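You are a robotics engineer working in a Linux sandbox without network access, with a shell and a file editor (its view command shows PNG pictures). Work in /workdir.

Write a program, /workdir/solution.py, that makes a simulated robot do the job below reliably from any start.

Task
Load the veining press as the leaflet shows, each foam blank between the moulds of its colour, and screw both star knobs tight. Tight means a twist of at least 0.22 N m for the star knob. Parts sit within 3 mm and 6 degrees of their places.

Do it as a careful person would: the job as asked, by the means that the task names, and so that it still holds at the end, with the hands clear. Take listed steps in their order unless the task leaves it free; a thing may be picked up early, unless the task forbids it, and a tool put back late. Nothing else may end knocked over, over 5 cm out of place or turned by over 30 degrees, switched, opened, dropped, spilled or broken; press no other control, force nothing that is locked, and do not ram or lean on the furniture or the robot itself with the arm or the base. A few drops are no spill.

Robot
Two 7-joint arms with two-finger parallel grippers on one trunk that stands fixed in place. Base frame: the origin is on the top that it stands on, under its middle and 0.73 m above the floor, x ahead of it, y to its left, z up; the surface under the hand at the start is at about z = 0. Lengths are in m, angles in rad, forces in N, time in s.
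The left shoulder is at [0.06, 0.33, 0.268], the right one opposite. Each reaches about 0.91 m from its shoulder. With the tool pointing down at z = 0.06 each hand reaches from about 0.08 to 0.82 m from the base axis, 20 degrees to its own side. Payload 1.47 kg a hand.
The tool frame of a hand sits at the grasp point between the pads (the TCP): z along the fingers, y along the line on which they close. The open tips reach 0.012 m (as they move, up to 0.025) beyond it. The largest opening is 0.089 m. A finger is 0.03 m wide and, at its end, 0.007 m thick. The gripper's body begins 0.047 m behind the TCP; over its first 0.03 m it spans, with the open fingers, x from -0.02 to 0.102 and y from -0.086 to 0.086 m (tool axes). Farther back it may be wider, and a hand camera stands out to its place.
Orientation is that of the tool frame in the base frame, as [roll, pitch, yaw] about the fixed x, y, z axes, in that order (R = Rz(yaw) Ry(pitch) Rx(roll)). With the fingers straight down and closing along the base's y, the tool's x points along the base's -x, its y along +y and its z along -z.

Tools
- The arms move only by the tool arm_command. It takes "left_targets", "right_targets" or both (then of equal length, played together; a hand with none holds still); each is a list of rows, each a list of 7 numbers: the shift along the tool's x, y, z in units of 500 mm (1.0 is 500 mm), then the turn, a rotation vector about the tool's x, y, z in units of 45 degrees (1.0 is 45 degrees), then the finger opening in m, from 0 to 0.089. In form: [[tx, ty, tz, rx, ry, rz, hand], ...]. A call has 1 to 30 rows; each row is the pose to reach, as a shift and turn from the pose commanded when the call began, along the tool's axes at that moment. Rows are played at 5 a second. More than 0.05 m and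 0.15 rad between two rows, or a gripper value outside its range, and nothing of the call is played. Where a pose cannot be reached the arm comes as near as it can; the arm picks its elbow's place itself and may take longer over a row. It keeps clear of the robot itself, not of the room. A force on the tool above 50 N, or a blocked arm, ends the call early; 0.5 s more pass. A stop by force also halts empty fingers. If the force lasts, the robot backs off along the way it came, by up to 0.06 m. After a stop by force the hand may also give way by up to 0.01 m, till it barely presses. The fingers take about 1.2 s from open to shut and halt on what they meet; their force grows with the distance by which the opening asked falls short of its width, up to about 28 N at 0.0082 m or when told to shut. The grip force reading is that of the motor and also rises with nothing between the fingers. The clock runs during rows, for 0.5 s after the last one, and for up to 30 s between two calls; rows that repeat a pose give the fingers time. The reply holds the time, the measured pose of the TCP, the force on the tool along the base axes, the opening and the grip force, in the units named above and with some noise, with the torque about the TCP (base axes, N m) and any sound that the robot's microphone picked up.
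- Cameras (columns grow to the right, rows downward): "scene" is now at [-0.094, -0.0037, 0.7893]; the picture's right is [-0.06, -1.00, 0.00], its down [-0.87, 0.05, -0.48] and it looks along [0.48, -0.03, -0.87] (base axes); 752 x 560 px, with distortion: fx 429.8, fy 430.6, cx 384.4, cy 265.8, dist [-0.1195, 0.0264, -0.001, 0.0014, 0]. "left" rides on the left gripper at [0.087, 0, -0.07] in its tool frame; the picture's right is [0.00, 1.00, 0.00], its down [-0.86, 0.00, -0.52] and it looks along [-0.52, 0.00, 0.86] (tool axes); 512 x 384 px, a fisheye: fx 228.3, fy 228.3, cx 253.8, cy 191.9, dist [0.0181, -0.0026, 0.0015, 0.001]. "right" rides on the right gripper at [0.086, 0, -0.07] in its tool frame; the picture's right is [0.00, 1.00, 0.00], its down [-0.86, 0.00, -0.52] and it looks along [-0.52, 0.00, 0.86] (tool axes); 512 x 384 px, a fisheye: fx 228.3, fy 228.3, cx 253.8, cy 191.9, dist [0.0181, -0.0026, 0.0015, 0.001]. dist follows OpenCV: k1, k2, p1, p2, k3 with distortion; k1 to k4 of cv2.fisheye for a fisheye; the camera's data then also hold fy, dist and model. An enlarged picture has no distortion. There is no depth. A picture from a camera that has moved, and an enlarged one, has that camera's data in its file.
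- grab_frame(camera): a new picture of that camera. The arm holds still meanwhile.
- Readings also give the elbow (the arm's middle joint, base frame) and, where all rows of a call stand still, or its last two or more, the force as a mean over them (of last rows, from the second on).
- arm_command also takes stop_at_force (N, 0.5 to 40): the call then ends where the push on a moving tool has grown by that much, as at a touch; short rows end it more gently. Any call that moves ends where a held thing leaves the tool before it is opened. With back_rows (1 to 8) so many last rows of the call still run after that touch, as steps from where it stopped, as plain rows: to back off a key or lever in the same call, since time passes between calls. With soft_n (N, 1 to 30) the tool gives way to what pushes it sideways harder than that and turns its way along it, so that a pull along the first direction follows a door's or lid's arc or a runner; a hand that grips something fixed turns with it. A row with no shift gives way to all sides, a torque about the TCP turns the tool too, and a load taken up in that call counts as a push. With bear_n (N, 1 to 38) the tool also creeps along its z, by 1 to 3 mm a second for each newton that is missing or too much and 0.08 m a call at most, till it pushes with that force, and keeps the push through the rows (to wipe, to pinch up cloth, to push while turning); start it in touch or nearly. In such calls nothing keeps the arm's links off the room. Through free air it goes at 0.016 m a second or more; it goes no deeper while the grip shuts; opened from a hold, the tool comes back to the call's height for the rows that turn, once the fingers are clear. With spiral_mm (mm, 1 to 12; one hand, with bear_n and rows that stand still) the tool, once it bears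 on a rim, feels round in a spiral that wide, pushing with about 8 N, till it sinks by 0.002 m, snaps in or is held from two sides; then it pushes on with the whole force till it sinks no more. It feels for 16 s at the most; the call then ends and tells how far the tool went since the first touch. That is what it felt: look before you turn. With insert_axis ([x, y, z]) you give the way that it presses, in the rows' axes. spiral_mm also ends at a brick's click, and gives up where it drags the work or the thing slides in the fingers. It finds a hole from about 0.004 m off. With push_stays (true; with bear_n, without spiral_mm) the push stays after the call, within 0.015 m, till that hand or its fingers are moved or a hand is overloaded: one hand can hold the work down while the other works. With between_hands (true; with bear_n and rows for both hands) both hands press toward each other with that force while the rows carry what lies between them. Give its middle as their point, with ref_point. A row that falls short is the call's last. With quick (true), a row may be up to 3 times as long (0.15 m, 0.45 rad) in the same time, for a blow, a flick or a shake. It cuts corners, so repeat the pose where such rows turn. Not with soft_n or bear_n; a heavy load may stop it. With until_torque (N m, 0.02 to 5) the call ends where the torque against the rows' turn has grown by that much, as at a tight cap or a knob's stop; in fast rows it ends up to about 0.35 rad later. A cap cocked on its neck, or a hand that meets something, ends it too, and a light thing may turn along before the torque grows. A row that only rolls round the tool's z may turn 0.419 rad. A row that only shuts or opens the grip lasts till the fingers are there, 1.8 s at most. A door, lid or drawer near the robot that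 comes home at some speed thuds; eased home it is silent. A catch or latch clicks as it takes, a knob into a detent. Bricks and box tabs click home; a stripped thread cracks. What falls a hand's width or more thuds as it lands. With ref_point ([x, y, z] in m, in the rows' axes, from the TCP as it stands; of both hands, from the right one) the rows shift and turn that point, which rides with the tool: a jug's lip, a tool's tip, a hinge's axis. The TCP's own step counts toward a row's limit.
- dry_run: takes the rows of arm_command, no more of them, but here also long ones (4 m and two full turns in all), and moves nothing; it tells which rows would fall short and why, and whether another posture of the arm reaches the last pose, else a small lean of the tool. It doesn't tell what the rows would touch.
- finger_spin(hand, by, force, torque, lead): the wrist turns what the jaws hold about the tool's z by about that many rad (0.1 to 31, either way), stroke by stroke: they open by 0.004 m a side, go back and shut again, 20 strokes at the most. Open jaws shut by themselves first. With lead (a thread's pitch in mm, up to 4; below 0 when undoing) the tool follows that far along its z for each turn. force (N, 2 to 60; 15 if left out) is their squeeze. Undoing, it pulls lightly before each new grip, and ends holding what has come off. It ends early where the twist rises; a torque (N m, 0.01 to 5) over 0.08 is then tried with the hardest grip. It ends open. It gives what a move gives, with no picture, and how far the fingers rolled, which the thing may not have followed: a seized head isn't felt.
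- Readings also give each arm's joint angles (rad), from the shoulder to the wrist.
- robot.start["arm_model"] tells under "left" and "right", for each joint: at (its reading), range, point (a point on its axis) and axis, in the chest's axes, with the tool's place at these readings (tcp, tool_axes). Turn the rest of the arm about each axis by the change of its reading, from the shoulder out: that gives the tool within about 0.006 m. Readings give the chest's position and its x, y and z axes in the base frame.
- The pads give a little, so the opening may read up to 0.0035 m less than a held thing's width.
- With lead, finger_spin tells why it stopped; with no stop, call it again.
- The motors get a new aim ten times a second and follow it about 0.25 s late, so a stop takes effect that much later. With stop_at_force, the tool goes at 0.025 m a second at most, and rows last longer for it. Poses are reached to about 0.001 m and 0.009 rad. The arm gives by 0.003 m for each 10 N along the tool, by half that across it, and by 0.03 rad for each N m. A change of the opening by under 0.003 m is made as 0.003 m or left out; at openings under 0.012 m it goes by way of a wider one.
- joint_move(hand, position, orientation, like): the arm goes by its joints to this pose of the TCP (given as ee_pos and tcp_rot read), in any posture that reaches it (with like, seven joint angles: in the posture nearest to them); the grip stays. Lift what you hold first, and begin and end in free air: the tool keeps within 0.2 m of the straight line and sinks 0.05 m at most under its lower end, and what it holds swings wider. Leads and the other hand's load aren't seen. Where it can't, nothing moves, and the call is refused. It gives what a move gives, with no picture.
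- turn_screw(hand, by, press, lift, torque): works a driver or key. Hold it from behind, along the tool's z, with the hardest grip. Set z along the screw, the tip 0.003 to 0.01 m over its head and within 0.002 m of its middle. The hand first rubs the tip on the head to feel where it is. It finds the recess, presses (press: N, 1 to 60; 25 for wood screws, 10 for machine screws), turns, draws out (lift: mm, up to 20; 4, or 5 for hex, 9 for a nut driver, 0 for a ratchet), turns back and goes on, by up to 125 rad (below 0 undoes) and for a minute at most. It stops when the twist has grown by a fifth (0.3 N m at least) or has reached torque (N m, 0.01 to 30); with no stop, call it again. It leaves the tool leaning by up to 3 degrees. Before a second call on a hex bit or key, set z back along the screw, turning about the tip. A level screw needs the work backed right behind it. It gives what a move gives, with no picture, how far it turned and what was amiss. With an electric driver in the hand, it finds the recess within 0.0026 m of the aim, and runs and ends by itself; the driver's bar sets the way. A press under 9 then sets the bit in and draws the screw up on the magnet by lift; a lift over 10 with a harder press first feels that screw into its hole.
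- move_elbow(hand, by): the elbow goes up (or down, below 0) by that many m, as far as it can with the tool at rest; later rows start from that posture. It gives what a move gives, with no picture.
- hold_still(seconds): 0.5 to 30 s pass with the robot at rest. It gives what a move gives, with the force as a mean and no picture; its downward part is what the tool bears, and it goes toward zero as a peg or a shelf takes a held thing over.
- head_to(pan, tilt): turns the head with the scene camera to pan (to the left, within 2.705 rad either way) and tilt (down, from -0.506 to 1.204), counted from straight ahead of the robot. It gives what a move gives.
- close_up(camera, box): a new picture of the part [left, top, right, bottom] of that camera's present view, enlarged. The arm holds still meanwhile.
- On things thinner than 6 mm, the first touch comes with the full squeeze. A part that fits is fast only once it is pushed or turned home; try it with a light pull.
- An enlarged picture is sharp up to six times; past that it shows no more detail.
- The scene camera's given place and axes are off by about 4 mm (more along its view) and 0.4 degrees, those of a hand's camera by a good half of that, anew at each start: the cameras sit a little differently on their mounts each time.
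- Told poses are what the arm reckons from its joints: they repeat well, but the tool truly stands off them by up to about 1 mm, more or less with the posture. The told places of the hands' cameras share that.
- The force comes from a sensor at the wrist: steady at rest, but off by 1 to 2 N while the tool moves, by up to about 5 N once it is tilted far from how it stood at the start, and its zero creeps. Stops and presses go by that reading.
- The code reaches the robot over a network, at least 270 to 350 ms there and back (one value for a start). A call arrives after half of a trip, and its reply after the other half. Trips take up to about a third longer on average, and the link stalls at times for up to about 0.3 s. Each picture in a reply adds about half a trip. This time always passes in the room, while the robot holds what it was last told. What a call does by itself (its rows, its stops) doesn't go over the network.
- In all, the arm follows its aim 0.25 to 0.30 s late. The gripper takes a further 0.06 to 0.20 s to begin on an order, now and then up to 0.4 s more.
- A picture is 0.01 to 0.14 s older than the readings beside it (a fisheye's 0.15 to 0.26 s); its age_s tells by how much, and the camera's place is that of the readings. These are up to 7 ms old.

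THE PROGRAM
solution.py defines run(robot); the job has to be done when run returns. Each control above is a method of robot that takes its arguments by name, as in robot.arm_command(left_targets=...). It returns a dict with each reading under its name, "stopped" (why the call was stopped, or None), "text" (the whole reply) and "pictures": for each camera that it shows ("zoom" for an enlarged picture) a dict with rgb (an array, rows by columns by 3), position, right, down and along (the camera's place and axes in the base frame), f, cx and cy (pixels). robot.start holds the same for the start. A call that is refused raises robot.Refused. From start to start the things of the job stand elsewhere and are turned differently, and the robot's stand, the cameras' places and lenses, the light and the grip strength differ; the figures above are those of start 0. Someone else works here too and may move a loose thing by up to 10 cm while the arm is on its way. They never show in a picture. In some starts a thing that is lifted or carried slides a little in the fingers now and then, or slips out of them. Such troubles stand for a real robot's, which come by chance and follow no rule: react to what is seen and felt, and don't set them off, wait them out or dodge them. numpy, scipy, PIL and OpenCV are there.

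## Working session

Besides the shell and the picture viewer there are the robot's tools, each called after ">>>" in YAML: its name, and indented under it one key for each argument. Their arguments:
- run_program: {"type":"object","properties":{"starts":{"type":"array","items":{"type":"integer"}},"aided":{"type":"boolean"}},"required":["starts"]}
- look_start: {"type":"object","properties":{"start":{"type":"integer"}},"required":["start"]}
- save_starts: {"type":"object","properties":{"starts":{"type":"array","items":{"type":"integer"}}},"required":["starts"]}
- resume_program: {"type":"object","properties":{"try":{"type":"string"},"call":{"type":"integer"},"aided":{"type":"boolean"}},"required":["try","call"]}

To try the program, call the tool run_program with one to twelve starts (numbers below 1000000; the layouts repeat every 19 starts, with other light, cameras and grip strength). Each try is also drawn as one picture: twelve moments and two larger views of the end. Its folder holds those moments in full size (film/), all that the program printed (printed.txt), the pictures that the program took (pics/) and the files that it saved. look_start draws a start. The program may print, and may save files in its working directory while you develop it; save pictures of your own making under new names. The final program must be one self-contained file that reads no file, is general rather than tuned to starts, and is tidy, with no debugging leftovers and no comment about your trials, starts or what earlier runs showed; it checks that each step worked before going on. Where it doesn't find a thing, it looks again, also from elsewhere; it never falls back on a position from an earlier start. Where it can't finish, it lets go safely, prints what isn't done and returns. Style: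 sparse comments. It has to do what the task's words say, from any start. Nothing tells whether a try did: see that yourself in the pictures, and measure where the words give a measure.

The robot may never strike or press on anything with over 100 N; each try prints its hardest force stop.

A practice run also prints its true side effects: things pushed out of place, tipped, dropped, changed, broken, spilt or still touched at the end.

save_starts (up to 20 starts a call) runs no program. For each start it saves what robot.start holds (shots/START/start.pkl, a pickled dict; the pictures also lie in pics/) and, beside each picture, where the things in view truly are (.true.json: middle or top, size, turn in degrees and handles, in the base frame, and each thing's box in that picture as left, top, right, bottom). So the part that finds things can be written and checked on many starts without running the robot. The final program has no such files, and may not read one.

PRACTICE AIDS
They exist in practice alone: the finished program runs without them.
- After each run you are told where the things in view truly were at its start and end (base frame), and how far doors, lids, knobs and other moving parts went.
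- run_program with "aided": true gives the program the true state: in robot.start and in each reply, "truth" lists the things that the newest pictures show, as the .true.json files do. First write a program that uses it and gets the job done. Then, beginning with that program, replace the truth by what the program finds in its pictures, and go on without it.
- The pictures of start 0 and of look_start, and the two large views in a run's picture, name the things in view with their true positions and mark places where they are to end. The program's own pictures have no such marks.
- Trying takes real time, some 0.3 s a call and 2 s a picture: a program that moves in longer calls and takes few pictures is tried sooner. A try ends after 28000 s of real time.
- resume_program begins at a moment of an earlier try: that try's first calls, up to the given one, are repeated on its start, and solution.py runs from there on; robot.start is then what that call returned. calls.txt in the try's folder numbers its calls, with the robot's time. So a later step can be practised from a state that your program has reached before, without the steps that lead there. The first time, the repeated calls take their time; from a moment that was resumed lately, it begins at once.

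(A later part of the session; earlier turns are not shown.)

```bash
cd /workdir && sed -n 1,400p src/e_task.py
```

```text
# ---------------------------------------------------------------- grasps

HOVER = 0.112
STEEPEST = 1.1
STUD_POINTS = MM * np.array([(0, y, z) for y in STUDS for z in range(35, 80, 4)])


class Grasp:
    """The tool's pose on a part, the part's width there, and what speaks against it."""

    def __init__(self, tips, R, width, cost):
        self.width, self.cost = width * MM, cost
        self.T = pose(np.array(tips) * MM, R) @ pose((0, 0, -tip_depth(self.width)))


def pinches(name):
    """Where a part can be pinched: yaw, place along x, width, cost, sideways shifts, heights of the tips."""
    if 'mould' in name:
        heights = (7.5, 11, 2.5) if 'lower' in name else (9, 12.5, 2.5)
        return [(k * 90, 0, 58 if k % 2 else 48, 0, (0, 9, -9), heights) for k in range(4)]
    if 'blank' in name:
        x, width = (-6.4, 29) if 'leaf' in name else (7.5, 33)
        return [(k * 180, x, width, 0, (0,), (-2.2,)) for k in range(2)]
    if name == 'bar':
        return [(k * 90, 0, 52, 0, (0, 15, -15, 30, -30, 45, -45, 70, -70, 98, -98), (2.5,)) for k in (1, 3)]
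    if name == 'knob':
        return [(k * 30, 0, 39 if k % 2 else 34.5, 3 * (k % 2), (0, 5, -5), (7, 2.5)) for k in range(12)]
    if name == 'sleeve':
        return [(k * 30, 0, 18, 0, (0, 3.5, -3.5, 7, -7), (14, 2.5)) for k in range(12)]
    return [(k * 30, 0, 24, 0, (0,), (-0.8, 1.0)) for k in range(12)]


@functools.cache
def grasps(shape):
    found, top = [], shape.size[2] / MM
    pitches = range(-165, 181, 15) if top > 15 else (0, 15, -15) if top > 10 else range(-90, 91, 15)
    for (yaw, x, width, cost, shifts, heights), pitch in itertools.product(pinches(shape.name), pitches):
        R = turn(2, math.radians(yaw))
        along, corner = math.cos(math.radians(pitch)), 16 * abs(math.sin(math.radians(pitch)))
        reach = 2 * (top < 10 and pitch != 0)
        if abs(along) < 0.3 or reach:
            levels = [top / 2]
        else:
            levels = [h + corner for h in heights] if along > 0 else [top - heights[-1] - corner]
        for shift, (rank, z) in itertools.product(shifts, enumerate(levels)):
            if z < top - 2 or len(levels) == 1 or rank == len(levels) - 1:
                axes = R @ DOWN @ turn(1, math.radians(pitch))
                found.append(Grasp(R @ (shift, 0, z) + (x, 0, 0) + reach * axes[:, 2], axes, width,
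                                   cost + 7 * abs(shift) * MM / shape.radius + 1.2 * rank + reach))
    # Off a bare floor, only the corners of the pads get hold of a blank.
    pitches = (12, -12, 25, -25, 40, -40) if 'blank' in shape.name else ()
    for (yaw, x, width, *_), pitch in itertools.product(pinches(shape.name), pitches):
        axes = turn(2, math.radians(yaw)) @ DOWN @ turn(1, math.radians(pitch))
        found.append(Grasp((x, 0, 0.4 + 2 * abs(axes[2, 0])) + 14 * np.sign(axes[2, 0]) * axes[:, 0], axes, width, 1))
    return found


def lean(T):
    return math.acos(min(1.0, -T[2, 2]))


def lean_cost(T):
    return 6 * lean(T)


def cramped(point):
    """How much too near a place is to the arms' feet."""
    return 0.6 * (max(0.0, 0.27 - norm(abs(point[:2]) - SHOULDER[:2])) + max(0.0, 0.22 - point[0]))


def variants(shape, T):
    """The poses in which a part looks the same."""
    period = shape.period or math.pi / 6
    return [T @ pose(R=turn(2, k * period)) for k in range(round(2 * math.pi / period))]


def nearest_variant(shape, T, like):
    yaw = yaw_of(inverse(T) @ like)
    return T @ pose(R=turn(2, yaw - wrap(yaw, shape.period) if shape.period else yaw))


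Plan = namedtuple('Plan', 'cost arm thing grasp opening joints goal goals steepest')


class Handler:
    """Takes parts up and lays them down."""

    def __init__(self, robot):
        self.rig = Rig(robot)
        self.failed, self.tried, self.source = [], [], None

    def surroundings(self, thing=None, floor=0.0):
        """The solids round a part: those that a hand may touch from above, and those to keep off."""
        solids = [TABLE] + self.rig.board.solids() + self.rig.obstacles(thing)
        level = max(BOARD_TOP, floor) + 0.0012
        return [s for s in solids if s.top < level], [s for s in solids if s.top >= level]

    def hand_gap(self, T, opening, solids):
        floors, walls = solids
        points = carry(T, hand_points(opening))
        if clearance(points, floors) < 0.0002:
            return 0.0
        studs = carry(inverse(T) @ self.rig.base.T, STUD_POINTS)
        return min(clearance(points, walls, 0.008), clearance(studs, BODY_SOLIDS) - 0.005)

    def rate(self, arm, T, openings, solids):
        """The cost of bringing the hand down to a pose, with the posture and the opening for it."""
        options = [(np.inf, None)]
        for rank, opening in enumerate(openings):
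            gap = self.hand_gap(T, opening, solids)
            options += [(3 * (1 - gap / 0.008) ** 2 + 0.4 * rank ** 2, opening)] * int(gap > 0.0008)
        cost, opening = min(options, key=first)
        if opening:
            joints, strained = arm.posture(T)
            if joints is not None:
                high = arm.posture(shifted(T, (HOVER + 0.04 - T[2, 3]) * UP), joints)[0]
                if high is not None and abs(high - joints).max() < 0.9:
                    return cost + strained + 0.3 * strain(high) + lean_cost(T), joints, opening
        return np.inf, None, None

    def landing(self, arm, hold, width, goals, steepest, solids, known):
        """The cheapest of the goals for a part that is held so, and its cost."""
        best = np.inf, None
        for goal in goals:
            T = goal @ hold
            key = arm.name, width, T.round(3).tobytes()
            if lean(T) < steepest and abs(T[2, 1]) < 0.3 and lean_cost(T) < best[0]:
                if key not in known:
                    known[key] = self.rate(arm, T, [width + 0.006], solids)[0]
                best = min(best, (known[key], goal), key=first)
        return best

    def covered(self, thing):
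        higher = [t for t in self.rig.loose if t.middle[2] > thing.middle[2] + 0.003]
        return clearance(thing.points, [s for t in higher for s in t.shadows()]) < -0.002

    def plan(self, thing, goals, arms, steepest):
        """The best way for one of the arms to take a thing and to lay it in one of the goal poses."""
        if self.covered(thing):
            return None
        solids, there = self.surroundings(thing, thing.points[:, 2].min()), self.surroundings(thing)
        best, known, options = None, {}, []
        ups = np.array([goal[2, :3] for goal in goals])
        spares = MM * np.array([9, 5] if thing.shape.size[2] < 0.006 else [14, 9, 5])
        for arm, grasp in itertools.product(arms, grasps(thing.shape)):
            T, least = thing.T @ grasp.T, math.acos(min(1.0, (-ups @ grasp.T[:3, 2]).max()))
            if lean(T) < STEEPEST and abs(T[2, 1]) < 0.7 and least < steepest:
                cost = grasp.cost + 4 * max(0.0, arm.side * (T[1, 3] - self.rig.base.T[1, 3]) + 0.05)
                cost += 2 * self.failed.count((arm, grasp)) + 6 * abs(T[2, 1])
                cost += 0.4 * norm(spin_of(T[:3, :3] @ arm.aim[:3, :3].T))
                options.append((cost + lean_cost(T) + 6 * least, cost, arm, grasp, T))
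        for bound, cost, arm, grasp, T in sorted(options, key=first):
            if best and bound >= best.cost:
                break
            more, joints, opening = self.rate(arm, T, grasp.width + spares, solids)
            if cost + more < (best.cost if best else np.inf):
                last, goal = self.landing(arm, grasp.T, grasp.width, goals, steepest, there, known)
                if cost + more + last < (best.cost if best else np.inf):
                    best = Plan(cost + more + last, arm, thing, grasp, opening, joints, goal, goals, steepest)
        return best

    def above(self, arm, T, height=HOVER):
        """The pose over T at which the hand and its load are that high."""
        points = hand_points(arm.opening)
        if arm.held:
            points = np.concatenate([points, carry(arm.held.T, arm.held.shape.corners)])
        return shifted(T, (height - carry(T, points)[:, 2].min()) * UP)

    def rise(self, arm):
        T = self.above(arm, arm.aim)
        if T[2, 3] > arm.aim[2, 3] + 0.002:
            arm.move(T, step=0.016)

    def approach(self, plan):
        """Brings the open hand over the thing and looks closely; returns the plan as it stands after that."""
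        rig, arm, thing = self.rig, plan.arm, plan.thing
        rig.park(arm.other)
        for _ in range(3):
            self.failed.append((arm, plan.grasp))
            arm.travel(self.above(arm, thing.T @ plan.grasp.T), plan.joints)
            self.failed.pop()
            arm.grip(plan.opening)
            if not rig.inspect(arm, thing):
                raise Trouble(f'the {thing.shape.name} is not where it was')
            plan = self.plan(thing, plan.goals, [arm], plan.steepest)
            if not plan:
                raise Trouble(f'the {thing.shape.name} cannot be taken as planned')
            T = thing.T @ plan.grasp.T
            if norm(spin_of(T[:3, :3] @ arm.aim[:3, :3].T)) < 0.35 and norm((T - arm.aim)[:2, 3]) < 0.03:
                break
        else:
            arm.travel(self.above(arm, T), plan.joints)
        arm.grip(plan.opening)
        return plan

    def feel_floor(self, arm, T, width):
        """Touches the floor near the pose T, and leaves the tips room to sink as they shut to the width."""
        free = arm.reading('wrist_force')[2]
        arm.move(shifted(T, -0.004 * UP), guard=3, gently=0.009)
        sink = tip_depth(width) - tip_depth(arm.width) + GIVE * max(0.0, arm.reading('wrist_force')[2] - free)
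        if sink > 0.0012:
            arm.move(shifted(arm.aim, (sink - 0.0004) * UP))

    def pick(self, plan):
        plan = self.approach(plan)
        rig, arm, thing, width = self.rig, plan.arm, plan.thing, plan.grasp.width
        name, T = thing.shape.name, thing.T @ plan.grasp.T
        self.failed.append((arm, plan.grasp))
        entry = shifted(T, 0.025 * (UP - T[:3, 1] * T[2, 1]))
        arm.move(self.above(arm, entry, HOVER - 0.015))
        blocked = abs(T[2, 1]) > 0.04 and arm.move(entry, guard=5)
        hand = carry(T, hand_points(width))
        scant = 'blank' in name and hand[:, 2].min() > thing.middle[2] - 0.0015
        low = clearance(hand, self.surroundings(thing, thing.points[:, 2].min())[0]) < 0.0015
        if (low or scant) and not blocked:
            self.feel_floor(arm, T, width)
        elif not blocked:
            arm.move(T, guard=5, gently=0.004)
        if arm.tool[2, 3] > T[2, 3] + 0.0035:
            raise Trouble(f'the fingers met something over the {name}')
        arm.grip(width - (0.0045 if 'blank' in name else 0.012))
        if abs(arm.width - width) > (0.006 if name == 'knob' else 0.003) or arm.reading('finger_force') < 3:
            arm.grip(plan.opening)
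            raise Trouble(f'the fingers missed the {name}')
        rig.loose.remove(thing)
        self.source = thing.T
        arm.held, arm.held_width = Thing(thing.shape, inverse(arm.tool) @ thing.T), arm.width
        self.rise(arm)
        self.failed.pop()
        return plan

    def measure_hold(self, arm):
        """Measures how the part lies in the fingers."""
        held, tool = arm.held, arm.tool
        shape, before = held.shape, tool @ held.T
        if shape.radius > 0.1:
            shots = [arm.look(carry(before, (0, y * MM, 0.012)), 0.045) for y in STUDS]
        else:
            shots = [arm.look(carry(before, shape.middle), shape.radius + 0.01)]
        arm.check_hold()
        axes, best = tool[:3, :3], (0, None)
        slides = itertools.product((0, -0.005, 0.005), (0, 0.004, 0.008), (0, -0.2, 0.2))
        for x, z, pitch in sorted(slides, key=np.count_nonzero):
            guess = tool @ pose((x, 0, z + 0.02), turn(1, pitch)) @ pose((0, 0, -0.02)) @ held.T
            T, found, share = refine(shots, shape, guess, [0.004, 0.0015, 0.004, 0.01, 0.12, 0.03], 3 * MM, axes=axes)
            best = max(best, (found * (share > 0.1), T), key=first)
            if best[0] > 0.85:
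                break
        found, T = best
        if found < 0.72:
            raise Trouble(f'the {shape.name} does not show in the fingers')
        tilt = np.cross(T[:3, 2], before[:3, 2])
        if norm(tilt) < 0.04 and shape.radius < 0.1:
            guess = lying(shape, carry(T, shape.middle), spin(tilt) @ T[:3, :3])
            T = refine(shots, shape, guess, [0.004, 0.0015, 0.002, 0.002, 0.004, 0.03], 1.5 * MM, axes=axes)[0]
        held.T = inverse(tool) @ T
        return found

    def release(self, arm):
        thing, arm.held = Thing(arm.held.shape, arm.tool @ arm.held.T), None
        self.rig.last_seen[thing.shape.name] = thing.middle
        arm.grip(arm.held_width + 0.007)
        self.rise(arm)
        return thing

    def spots(self, shape, near, but=None):
        """A few free and level places for a part, near a point."""
        rig, solids, options = self.rig, self.rig.obstacles(but), []
        long = shape.radius > 0.1
        radius, spine = (0.03, np.outer(np.arange(-4, 5) * 0.026, (0, 1, 0))) if long else (shape.radius, np.zeros((1, 3)))
        for x, y in itertools.product(np.arange(0.15, rig.board.T[0, 3] + 0.14, 0.02), np.arange(-0.42, 0.45, 0.02)):
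            point = np.array([x, y + rig.board.T[1, 3], 0.008])
            gap = clearance(point + spine, solids, 0.1 + radius) - radius
            rim = lift(circle(radius, n=4), 0)
            grounds = {rig.ground(point + p) for p in np.concatenate([spine[0] + rim, spine[-1] + rim])}
            if gap > 0.012 and len(grounds) == 1:
                options.append((gap - 0.08 * norm(point - near) - cramped(point), point * (1, 1, 0) + grounds.pop() * UP))
        chosen = []
        for _, point in sorted(options, key=lambda option: -option[0]):
            if len(chosen) < 5 and all(norm(point - other) > 0.08 for other in chosen):
                chosen.append(point)
        return chosen

    def resting(self, thing, but=None):
        """Lists of poses for a part at free places: first upright, then otherwise, at last as it now leans."""
        shape = thing.shape
        yaws = np.arange(0, 2 * math.pi, math.pi if shape.radius > 0.1 else math.pi / 6)
        spots = self.spots(shape, thing.middle, but)

        def rank(R):
            return round(abs(R[2, 2]) if shape.flip else R[2, 2])

        groups = [list(turns) for _, turns in itertools.groupby(shape.rests, rank)]
        for turns in groups + [[turn(2, -yaw_of(thing.T)) @ thing.T[:3, :3]]] if spots else ():
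            yield [lying(shape, spot + (standing(shape, R) + 0.003) * UP, turn(2, yaw) @ R)
                   for R in turns for spot in spots for yaw in yaws]

    def lay_down(self, arm, goal):
        T = goal @ inverse(arm.held.T)
        arm.travel(self.above(arm, T), arm.posture(T)[0])
        with suppress(Trouble):
            self.measure_hold(arm)
        if not arm.held:
            raise Trouble('a part slipped out')
        T = goal @ inverse(arm.held.T)
        arm.move(self.above(arm, T, HOVER - 0.015))
        arm.move(self.above(arm, T, carry(goal, arm.held.shape.corners)[:, 2].min() - 0.007), guard=4, gently=0.01)
        thing = self.release(arm)
        self.rig.enter(Thing(thing.shape, shifted(thing.T, (goal[2, 3] - 0.003 - thing.T[2, 3]) * UP)))

    def put_aside(self, arm):
        """Lays down what the hand holds, at a free place or else where it came from."""
        for goals in self.resting(Thing(arm.held.shape, arm.tool @ arm.held.T)):
            goal = self.landing(arm, inverse(arm.held.T), arm.held_width, goals, STEEPEST, self.surroundings(), {})[1]
            if goal is not None:
                with suppress(Trouble):
                    self.lay_down(arm, goal)
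            if not arm.held:
                return
        self.lay_down(arm, shifted(self.source, 0.003 * UP))

    def shift(self, thing):
        """Moves a part to a free place, as near to upright as one grasp allows; returns whether it could."""
        for goals in self.resting(thing, thing):
            plan = self.plan(thing, goals, self.rig.arms.values(), STEEPEST)
            if plan:
                plan = self.pick(plan)
                self.lay_down(plan.arm, plan.goal)
                return True
        return False

    def slides(self, thing):
        """The level shifts that take a part into more open room, best first."""
        rig, points = self.rig, thing.points + 0.0015 * UP
        solids = [s for s in rig.obstacles(thing) + rig.board.solids() if s.top > points[:, 2].min()]
        around, options = rig.obstacles(thing), []

        def merit(by):
            gaps = clearances((points + by) * (1, 1, 0), around, 0.04)
            return 0.5 * gaps.min() + gaps.mean() - cramped(thing.middle + by) - 0.03 * norm(by)

        least, now = min(clearance(points, solids) - MM, 2 * MM), merit(np.zeros(3))
        for way in lift(circle(0.01, n=16), 0):
            for by in np.outer(range(1, 14), way):
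                if clearance(points + by, solids) < least:
                    break
                if len({rig.ground(p + by) for p in points[::8]} | {rig.ground(thing.middle)}) == 1:
                    options.append((now - merit(by), by))
        return [by for loss, by in sorted(options, key=first) if loss < -0.002]

    def plan_drag(self, thing):
        """An arm, its pose with the shut fingertips on a part, and a shift; None where there is none."""
        top = np.append(thing.middle[:2], thing.points[:, 2].max() + MM)
        solids, hands = self.surroundings(thing, top[2] - 0.002), []
        for arm, k, pitch in itertools.product(self.rig.arms.values(), range(12), (0, 0.45, -0.45)):
            R = turn(2, k * math.pi / 6) @ DOWN @ turn(1, pitch)
            T = pose(top, R) @ pose((0.016 * np.sign(R[2, 0].round(3)), 0, -tip_depth(0)))
            cost, joints, _ = self.rate(arm, T, [MM], solids)
            hands += [(cost, arm, T, joints)] * int(cost < np.inf)
        for by, (_, arm, T, joints) in itertools.product(self.slides(thing)[:30], sorted(hands, key=first)[:16]):
            if all(self.hand_gap(shifted(T, share * by), MM, solids) > 0.0008 for share in np.linspace(1, 0.1, 10)):
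                last = arm.posture(shifted(T, by), joints)[0]
                if last is not None and abs(last - joints).max() < 0.9:
                    return arm, T, joints, by

    def drag(self, thing):
        """Slides a part into the open under the fingertips; returns whether it could."""
        rig, plan = self.rig, not self.covered(thing) and self.plan_drag(thing)
        if plan:
            rig.view_from(plan[0], thing.middle, 0.15)
            if not rig.inspect(plan[0], thing):
                raise Trouble(f'the {thing.shape.name} is not where it was')
            plan = self.plan_drag(thing)
        if not plan:
            return False
        arm, T, joints, by = plan
        rig.park(arm.other)
        arm.travel(self.above(arm, T), joints)
        arm.grip(0.0)
        depth = min(T[2, 3] + 0.004 - thing.middle[2], 0.004 + 0.03 * (abs(thing.T[2, 2]) < 0.99))
        arm.move(shifted(T, -depth * UP), guard=3, gently=depth + 0.004)
        if arm.tool[2, 3] > T[2, 3] + 0.004:
            raise Trouble(f'the fingers met something over the {thing.shape.name}')
        start = arm.aim
        rows = [arm.row(shifted(start, max(0.0, share) * by)) for share in np.linspace(-0.1, 1, 28)]
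        arm.play(rows, shifted(start, by), bear_n=4)
        thing.T = shifted(thing.T, 0.95 * (arm.tool - start)[:3, 3] * (1, 1, 0))
        self.rise(arm)
        arm.grip(0.05)
        rig.inspect(arm, thing)
        return True

    def free(self, thing):
        """Makes a part easier to take: moves it or, if it is hemmed in, a neighbour."""
        gaps = {t: clearance(thing.points, t.shadows(), 0.06) for t in self.rig.loose if t is not thing}
        near = sorted((t for t in gaps if gaps[t] < 0.06), key=gaps.get)
        ways = [(way, t) for t in [thing] + near for way in (self.shift, self.drag)]
        for way, t in sorted(ways, key=lambda option: self.tried.count((option[0], option[1].shape)) // 2):
            self.tried.append((way, t.shape))
```

```bash
cd /workdir && sed -n 401,720p src/e_task.py
```

```text
            if way(t):
                return
            self.tried.pop()
        self.rig.forget(thing)
        raise Trouble(f'the {thing.shape.name} cannot be taken')


# ---------------------------------------------------------------- the job

STUD_TOP = 0.079
KNOB_DOWN = 0.061
STAR, STROKE = math.pi / 3, 4 * math.pi / 3
SINK = 1.25 * MM * STROKE / (2 * math.pi)
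YIELDING, SPIRAL = dict(bear_n=5, soft_n=1), dict(bear_n=8, spiral_mm=3)
TWIST = 0.37  # N m, well over the 0.22 asked for


class Seat:
    """A place in the press: its pose on the base, and the height at which a part enters it."""

    def __init__(self, name, y, z, mouth, on=None):
        self.name, self.shape, self.on = name, SHAPES[name], on
        self.T, self.mouth = pose((0, y * MM, z * MM)), mouth * MM
        self.on_stud = self.mouth >= STUD_TOP - MM


def leaflet():
    lower = {kind: Seat(f'lower {kind} mould', y, 12, 17) for kind, y in POCKETS.items()}
    return [*lower.values(),
            *(Seat(f'{kind} blank', y, 23, 30, lower[kind]) for kind, y in POCKETS.items()),
            *(Seat(f'upper {kind} mould', y, 25, 30, lower[kind]) for kind, y in POCKETS.items()),
            *(Seat('sleeve', y, 12, 79) for y in STUDS), Seat('bar', 0, 44, 79),
            *(Seat('washer', y, 56, 79) for y in STUDS), *(Seat('knob', y, 69, 79) for y in STUDS)]


class Job(Handler):
    def __init__(self, robot):
        super().__init__(robot)
        self.seats, self.tight = leaflet(), []

    def seat_pose(self, seat):
        """Where the part is to lie, in the base's frame."""
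        if seat.on:
            return self.rig.seated[seat.on].T @ inverse(seat.on.T) @ seat.T
        return seat.T

    def aim_at(self, arm, seat):
        """The tool pose that puts the held part on its seat."""
        goal = nearest_variant(seat.shape, self.rig.base.T @ self.seat_pose(seat), arm.tool @ arm.held.T)
        return goal @ inverse(arm.held.T)

    def measure_mould(self, seat, shots):
        """Measures the lower mould that a blank or an upper mould goes into."""
        rig, mould = self.rig, self.rig.seated[seat.on]
        T, found, share = refine(shots, mould.shape, rig.base.T @ mould.T, [0.002, 0.002, 3e-4, 0.002, 0.002, 0.03],
                                 2 * MM, rig.base.solids())
        if found > 0.75 and share > 0.5:
            mould.T = level(inverse(rig.base.T) @ T)

    def insert(self, arm, seat, goal):
        """Lowers the held part on to its seat and lets go."""
        rig = self.rig
        aside = np.array([math.copysign(0.085, arm.aim[0, 3] - goal[0, 3]) * (seat.name == 'bar'), 0, 0])
        T = goal @ inverse(arm.held.T)
        arm.travel(shifted(self.above(arm, T), aside), arm.posture(T)[0])
        depth = seat.mouth - seat.T[2, 3]
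        for attempt in range(6):
            self.measure_hold(arm)
            mouth = carry(rig.base.T, seat.T[:3, 3] * (1, 1, 0) + seat.mouth * UP)
            shots = rig.measure_base(arm, mouth - 0.02 * UP * seat.on_stud if seat.name != 'bar' else None)
            if seat.on:
                self.measure_mould(seat, shots[1:])
            T = self.aim_at(arm, seat)
            arm.move(shifted(T, (arm.aim[2, 3] - T[2, 3]) * UP))
            if attempt == 0 and not seat.on_stud:
                arm.move(shifted(T, (depth + 0.018) * UP), guard=6)
                continue
            if 'blank' in seat.name:
                arm.move(self.above(arm, T, mouth[2] + 0.0012), guard=4, gently=0.004)
                break
            entered = depth - 0.0045 if seat.on_stud else 0.002
            arm.move(shifted(T, (depth - 0.006 if seat.on_stud else -0.0015) * UP), guard=4, gently=0.011)
            for way in [YIELDING] * 2 * seat.on_stud + [SPIRAL] * (attempt >= 2 + seat.on_stud):
                if arm.tool[2, 3] - T[2, 3] > entered:
                    arm.bear(**way)
                    T = shifted(arm.aim, (T[2, 3] - arm.aim[2, 3]) * UP)
            if arm.tool[2, 3] - T[2, 3] < entered:
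                if seat.on_stud:
                    arm.move(shifted(T, -(0.004 if seat.name == 'knob' else 0.001) * UP), guard=5, gently=0.006)
                break
            arm.move(shifted(arm.aim, (T[2, 3] + depth + 0.022 - arm.aim[2, 3]) * UP))
            if seat.name == 'bar':
                arm.move(shifted(arm.aim, aside))
        else:
            raise Trouble(f'the {seat.name} does not go in')
        self.release(arm)

    def view_seat(self, arm, seat):
        """The pose, on the base, of the part on a seat; None where none shows there."""
        rig, shape = self.rig, seat.shape
        known = rig.seated.get(seat)
        expected = rig.seated[seat] = known or Thing(shape, self.seat_pose(seat))
        try:
            middle = carry(rig.base.T, expected.middle)
            shot = rig.measure_base(arm, middle if shape.radius < 0.1 else None, shape.radius + 0.015)[-1]
        finally:
            del rig.seated[seat]
            others = rig.blockers()
            rig.seated.update({seat: known} if known else {})
        want = rig.base.T @ expected.T
        if seat.on:
            others = [s for s in others if s.top > want[2, 3] + 0.012]
        if 'blank' in seat.name:
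            cavity = CAVITIES[seat.name.split()[0]]
            others.append(Mouth(carry(want, np.concatenate([lift(cavity, 6.5), lift(cavity, 7.5)]) * MM)))
            if veins(shot, carry(want, lift(0.5 * cavity, 0) * MM)) > 0.04:
                return None
        guesses = [want]
        if seat.name == 'knob':
            guesses = [want @ pose((0, 0, z), turn(2, k * math.pi / 18)) for k in range(6) for z in (0, -0.004, 0.004)]
        T, found, share = max((refine([shot], shape, G, [0.003, 0.003, 0.004, 0.05, 0.05, 0.1], 3 * MM, others)
                               for G in guesses), key=lambda r: r[1])
        if found > 0.65 and share > 0.3 and colour_miss(shot, shape, T) < 0.3:
            return inverse(rig.base.T) @ T

    def check_seat(self, arm, seat, views=(None, 1.6, -2.6)):
        """Looks whether the seat holds its part as it should, and enters it in the list if so."""
        rig, want = self.rig, self.seat_pose(seat)
        for turned in views:
            if turned is not None:
                rig.view_from(arm, carry(rig.base.T, want[:3, 3]), 0.17, turned)
            T = self.view_seat(arm, seat)
            if T is not None:
                error = inverse(want) @ T
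                straight = error[2, 2] > 0.996 and (abs(yaw_of(error)) < 0.08 or seat.shape.period < 1.1)
                if straight and norm(error[:2, 3]) < 0.0025 and abs(error[2, 3]) < 0.003:
                    rig.seated[seat] = Thing(seat.shape, level(T))
                    return True
        return False

    def find(self, seat):
        """Accounts for a missing part, which may lie on this seat."""
        rig = self.rig
        place = carry(rig.base.T, seat.T[:3, 3])
        if norm((rig.last_seen.get(seat.name, place + 1) - place)[:2]) < 0.03:
            if self.check_seat(rig.nearer_arm(place), seat, (0,)):
                return
        rig.recover(seat.name)
        there = [t for t in rig.loose if t.shape is seat.shape and norm(t.T[:3, 3] - place) < 0.006]
        if there or rig.missing(seat.name) > 0:
            rig.loose = [t for t in rig.loose if t not in there]
            if self.check_seat(rig.nearer_arm(place), seat, (0, 1.6)):
                return
            rig.loose += there
        if rig.missing(seat.name) > 0:
            lids = [t for t in rig.loose if t.shape.size[0] > 1.2 * seat.shape.size[0] and t.middle[2] > 0.017]
            if not any(self.shift(t) for t in sorted(lids, key=lambda t: -t.shape.radius)):
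                raise Trouble(f'the {seat.name} is nowhere to be seen')

    def fill(self, seat):
        """Takes one step toward having the part on its seat."""
        rig = self.rig
        things = [t for t in rig.loose if t.shape is seat.shape]
        if not things or (rig.missing(seat.name) > 0 and seat.name in rig.last_seen):
            return self.find(seat)
        raised = shifted(rig.base.T @ self.seat_pose(seat), (0.015 if 'blank' in seat.name else 0.002 if seat.name != 'washer' else 0.005) * UP)
        plans = [self.plan(t, variants(seat.shape, raised), rig.arms.values(), 0.55) for t in things]
        if not any(plans):
            return self.free(things[0])
        plan = self.pick(min(filter(None, plans), key=lambda p: p.cost))
        self.insert(plan.arm, seat, plan.goal)
        if not self.check_seat(plan.arm, seat):
            raise Trouble(f'the {seat.name} does not sit right')
        del rig.last_seen[seat.name]
        self.tried = []

    def measure_knob(self, arm, seat):
        knob, T = self.rig.seated[seat], self.view_seat(arm, seat)
        if T is None:
            raise Trouble('a knob does not show on its stud')
        knob.T = nearest_variant(knob.shape, level(T), knob.T)

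    def reach_knob(self, arm, seat):
        """Brings the open fingers round a knob, with the wrist turned back for a stroke."""
        rig, knob = self.rig, self.rig.seated[seat]
        rig.park(arm.other)
        holds = [Grasp((0, 0, 7), turn(2, k * STAR) @ DOWN, 34.5, 0).T for k in range(6)]
        postures = [arm.posture(rig.base.T @ knob.T @ hold, centred=True) for hold in holds]
        (joints, cost), hold = min(zip(postures, holds), key=lambda option: option[0][1])
        if joints is None:
            raise Trouble('a knob is out of reach')
        hold = hold @ pose(R=turn(2, -STROKE / 2))
        arm.travel(self.above(arm, rig.base.T @ knob.T @ hold), joints - np.eye(7)[6] * arm.side * STROKE / 2)
        arm.grip(0.05)
        self.measure_knob(arm, seat)
        T = rig.base.T @ knob.T @ hold
        arm.move(self.above(arm, T, HOVER - 0.005))
        if arm.move(T, guard=5):
            raise Trouble('the fingers met something over a knob')

    def run_down(self, arm, knob):
        """Turns a knob stroke by stroke; returns whether it came to a stop."""
        strokes = (knob.T[2, 3] - KNOB_DOWN) / SINK
        for stroke in range(round(strokes) + 3):
            if abs(arm.width - 0.034) > 0.004:
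                raise Trouble('the fingers missed a knob')
            start = arm.aim
            stopped = arm.roll(STROKE, 0.4 if stroke < strokes - 2 else 0.2, 0.0012, until_torque=0.12)
            turned = wrap(yaw_of(inverse(start) @ arm.aim) - STROKE / 2) + STROKE / 2
            sunk = min(SINK * turned / STROKE, max(0.0, knob.T[2, 3] - KNOB_DOWN))
            knob.T = knob.T @ pose(-sunk * UP, turn(2, -turned))
            back = round(turned / STAR) * STAR
            if back > 0:
                arm.roll(-back, 0.4, sunk - (start[2, 3] - arm.aim[2, 3]), [0.05], [0.05, 0.0])
            if stopped:
                return True
        return False

    def tighten(self, arm, idle):
        """Turns on in small steps; returns whether the twist that tells a tight knob was felt."""
        for step in range(26):
            arm.roll(0.045, 0.4, after=[0.0] * 2)
            if step >= 8 and arm.reading('moment')[2] - idle < 0.1:
                break
            if arm.reading('moment')[2] - idle > TWIST:
                arm.play([arm.row(arm.aim)] * 3, arm.aim)
                if arm.reading('moment')[2] - idle > 0.9 * TWIST:
                    return True
        return False

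    def screw(self, seat):
        """Screws a knob down and tight, and sees that it then sits on its washer."""
        arm, knob = self.rig.arms['left'], self.rig.seated[seat]
        self.reach_knob(arm, seat)
        idle = arm.reading('moment')[2]
        arm.grip(0.0)
        tight = self.run_down(arm, knob) and self.tighten(arm, idle)
        arm.grip(0.05)
        self.rise(arm)
        self.measure_knob(arm, seat)
        if tight and knob.T[2, 3] > KNOB_DOWN + 0.0018:
            raise Trouble('a knob has stuck short of its washer')
        if tight:
            self.tight.append(seat)

    def regroup(self, trouble):
        """Gets both hands empty and clear after a step has failed."""
        rig = self.rig
        for arm in rig.arms.values():
            arm.aim = arm.tool
            if not arm.held and arm.reading('finger_force') > 2:
                arm.grip(arm.width + 0.012)
            self.rise(arm)
            if arm.held:
                self.put_aside(arm)
        if isinstance(trouble, Moved) and rig.surveyed:
            rig.find_base(rig.overview()[0])

    def persist(self, what, step, done, tries=20):
        trouble = None
        for _ in range(tries):
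            try:
                if trouble:
                    self.regroup(trouble)
                    trouble = None
                if not done():
                    step()
                if done():
                    return
            except (Trouble, ValueError) as caught:
                print(f'{what}: {caught}')
                trouble = trouble if isinstance(trouble, Moved) else caught
        raise Trouble(what)

    def work(self):
        rig = self.rig
        self.persist('finding the press', rig.survey, lambda: rig.surveyed, 4)
        for seat in self.seats:
            self.persist(f'placing the {seat.name}', lambda: self.fill(seat), lambda: seat in rig.seated)
        for seat in (self.seats[-2], self.seats[-1], self.seats[-2]):
            count = self.tight.count(seat)
            self.persist('screwing a knob', lambda: self.screw(seat), lambda: self.tight.count(seat) > count, 10)

    def finish(self):
        """Leaves the hands empty and clear, and tells what is not done."""
        with suppress(Trouble):
            self.regroup(None)
        for arm in self.rig.arms.values():
            with suppress(Trouble):
                self.rig.park(arm)
        left = [f'placing the {seat.name}' for seat in self.seats if seat not in self.rig.seated]
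        left += ['tightening a knob' for seat in self.seats[-2:] if seat not in self.tight]
        print('Not done: ' + ', '.join(left) if left else 'The press is loaded and both knobs are tight.')


def run(robot):
    job = Job(robot)
    try:
        job.work()
    except Trouble as trouble:
        print('Gave up', trouble)
    job.finish()
```

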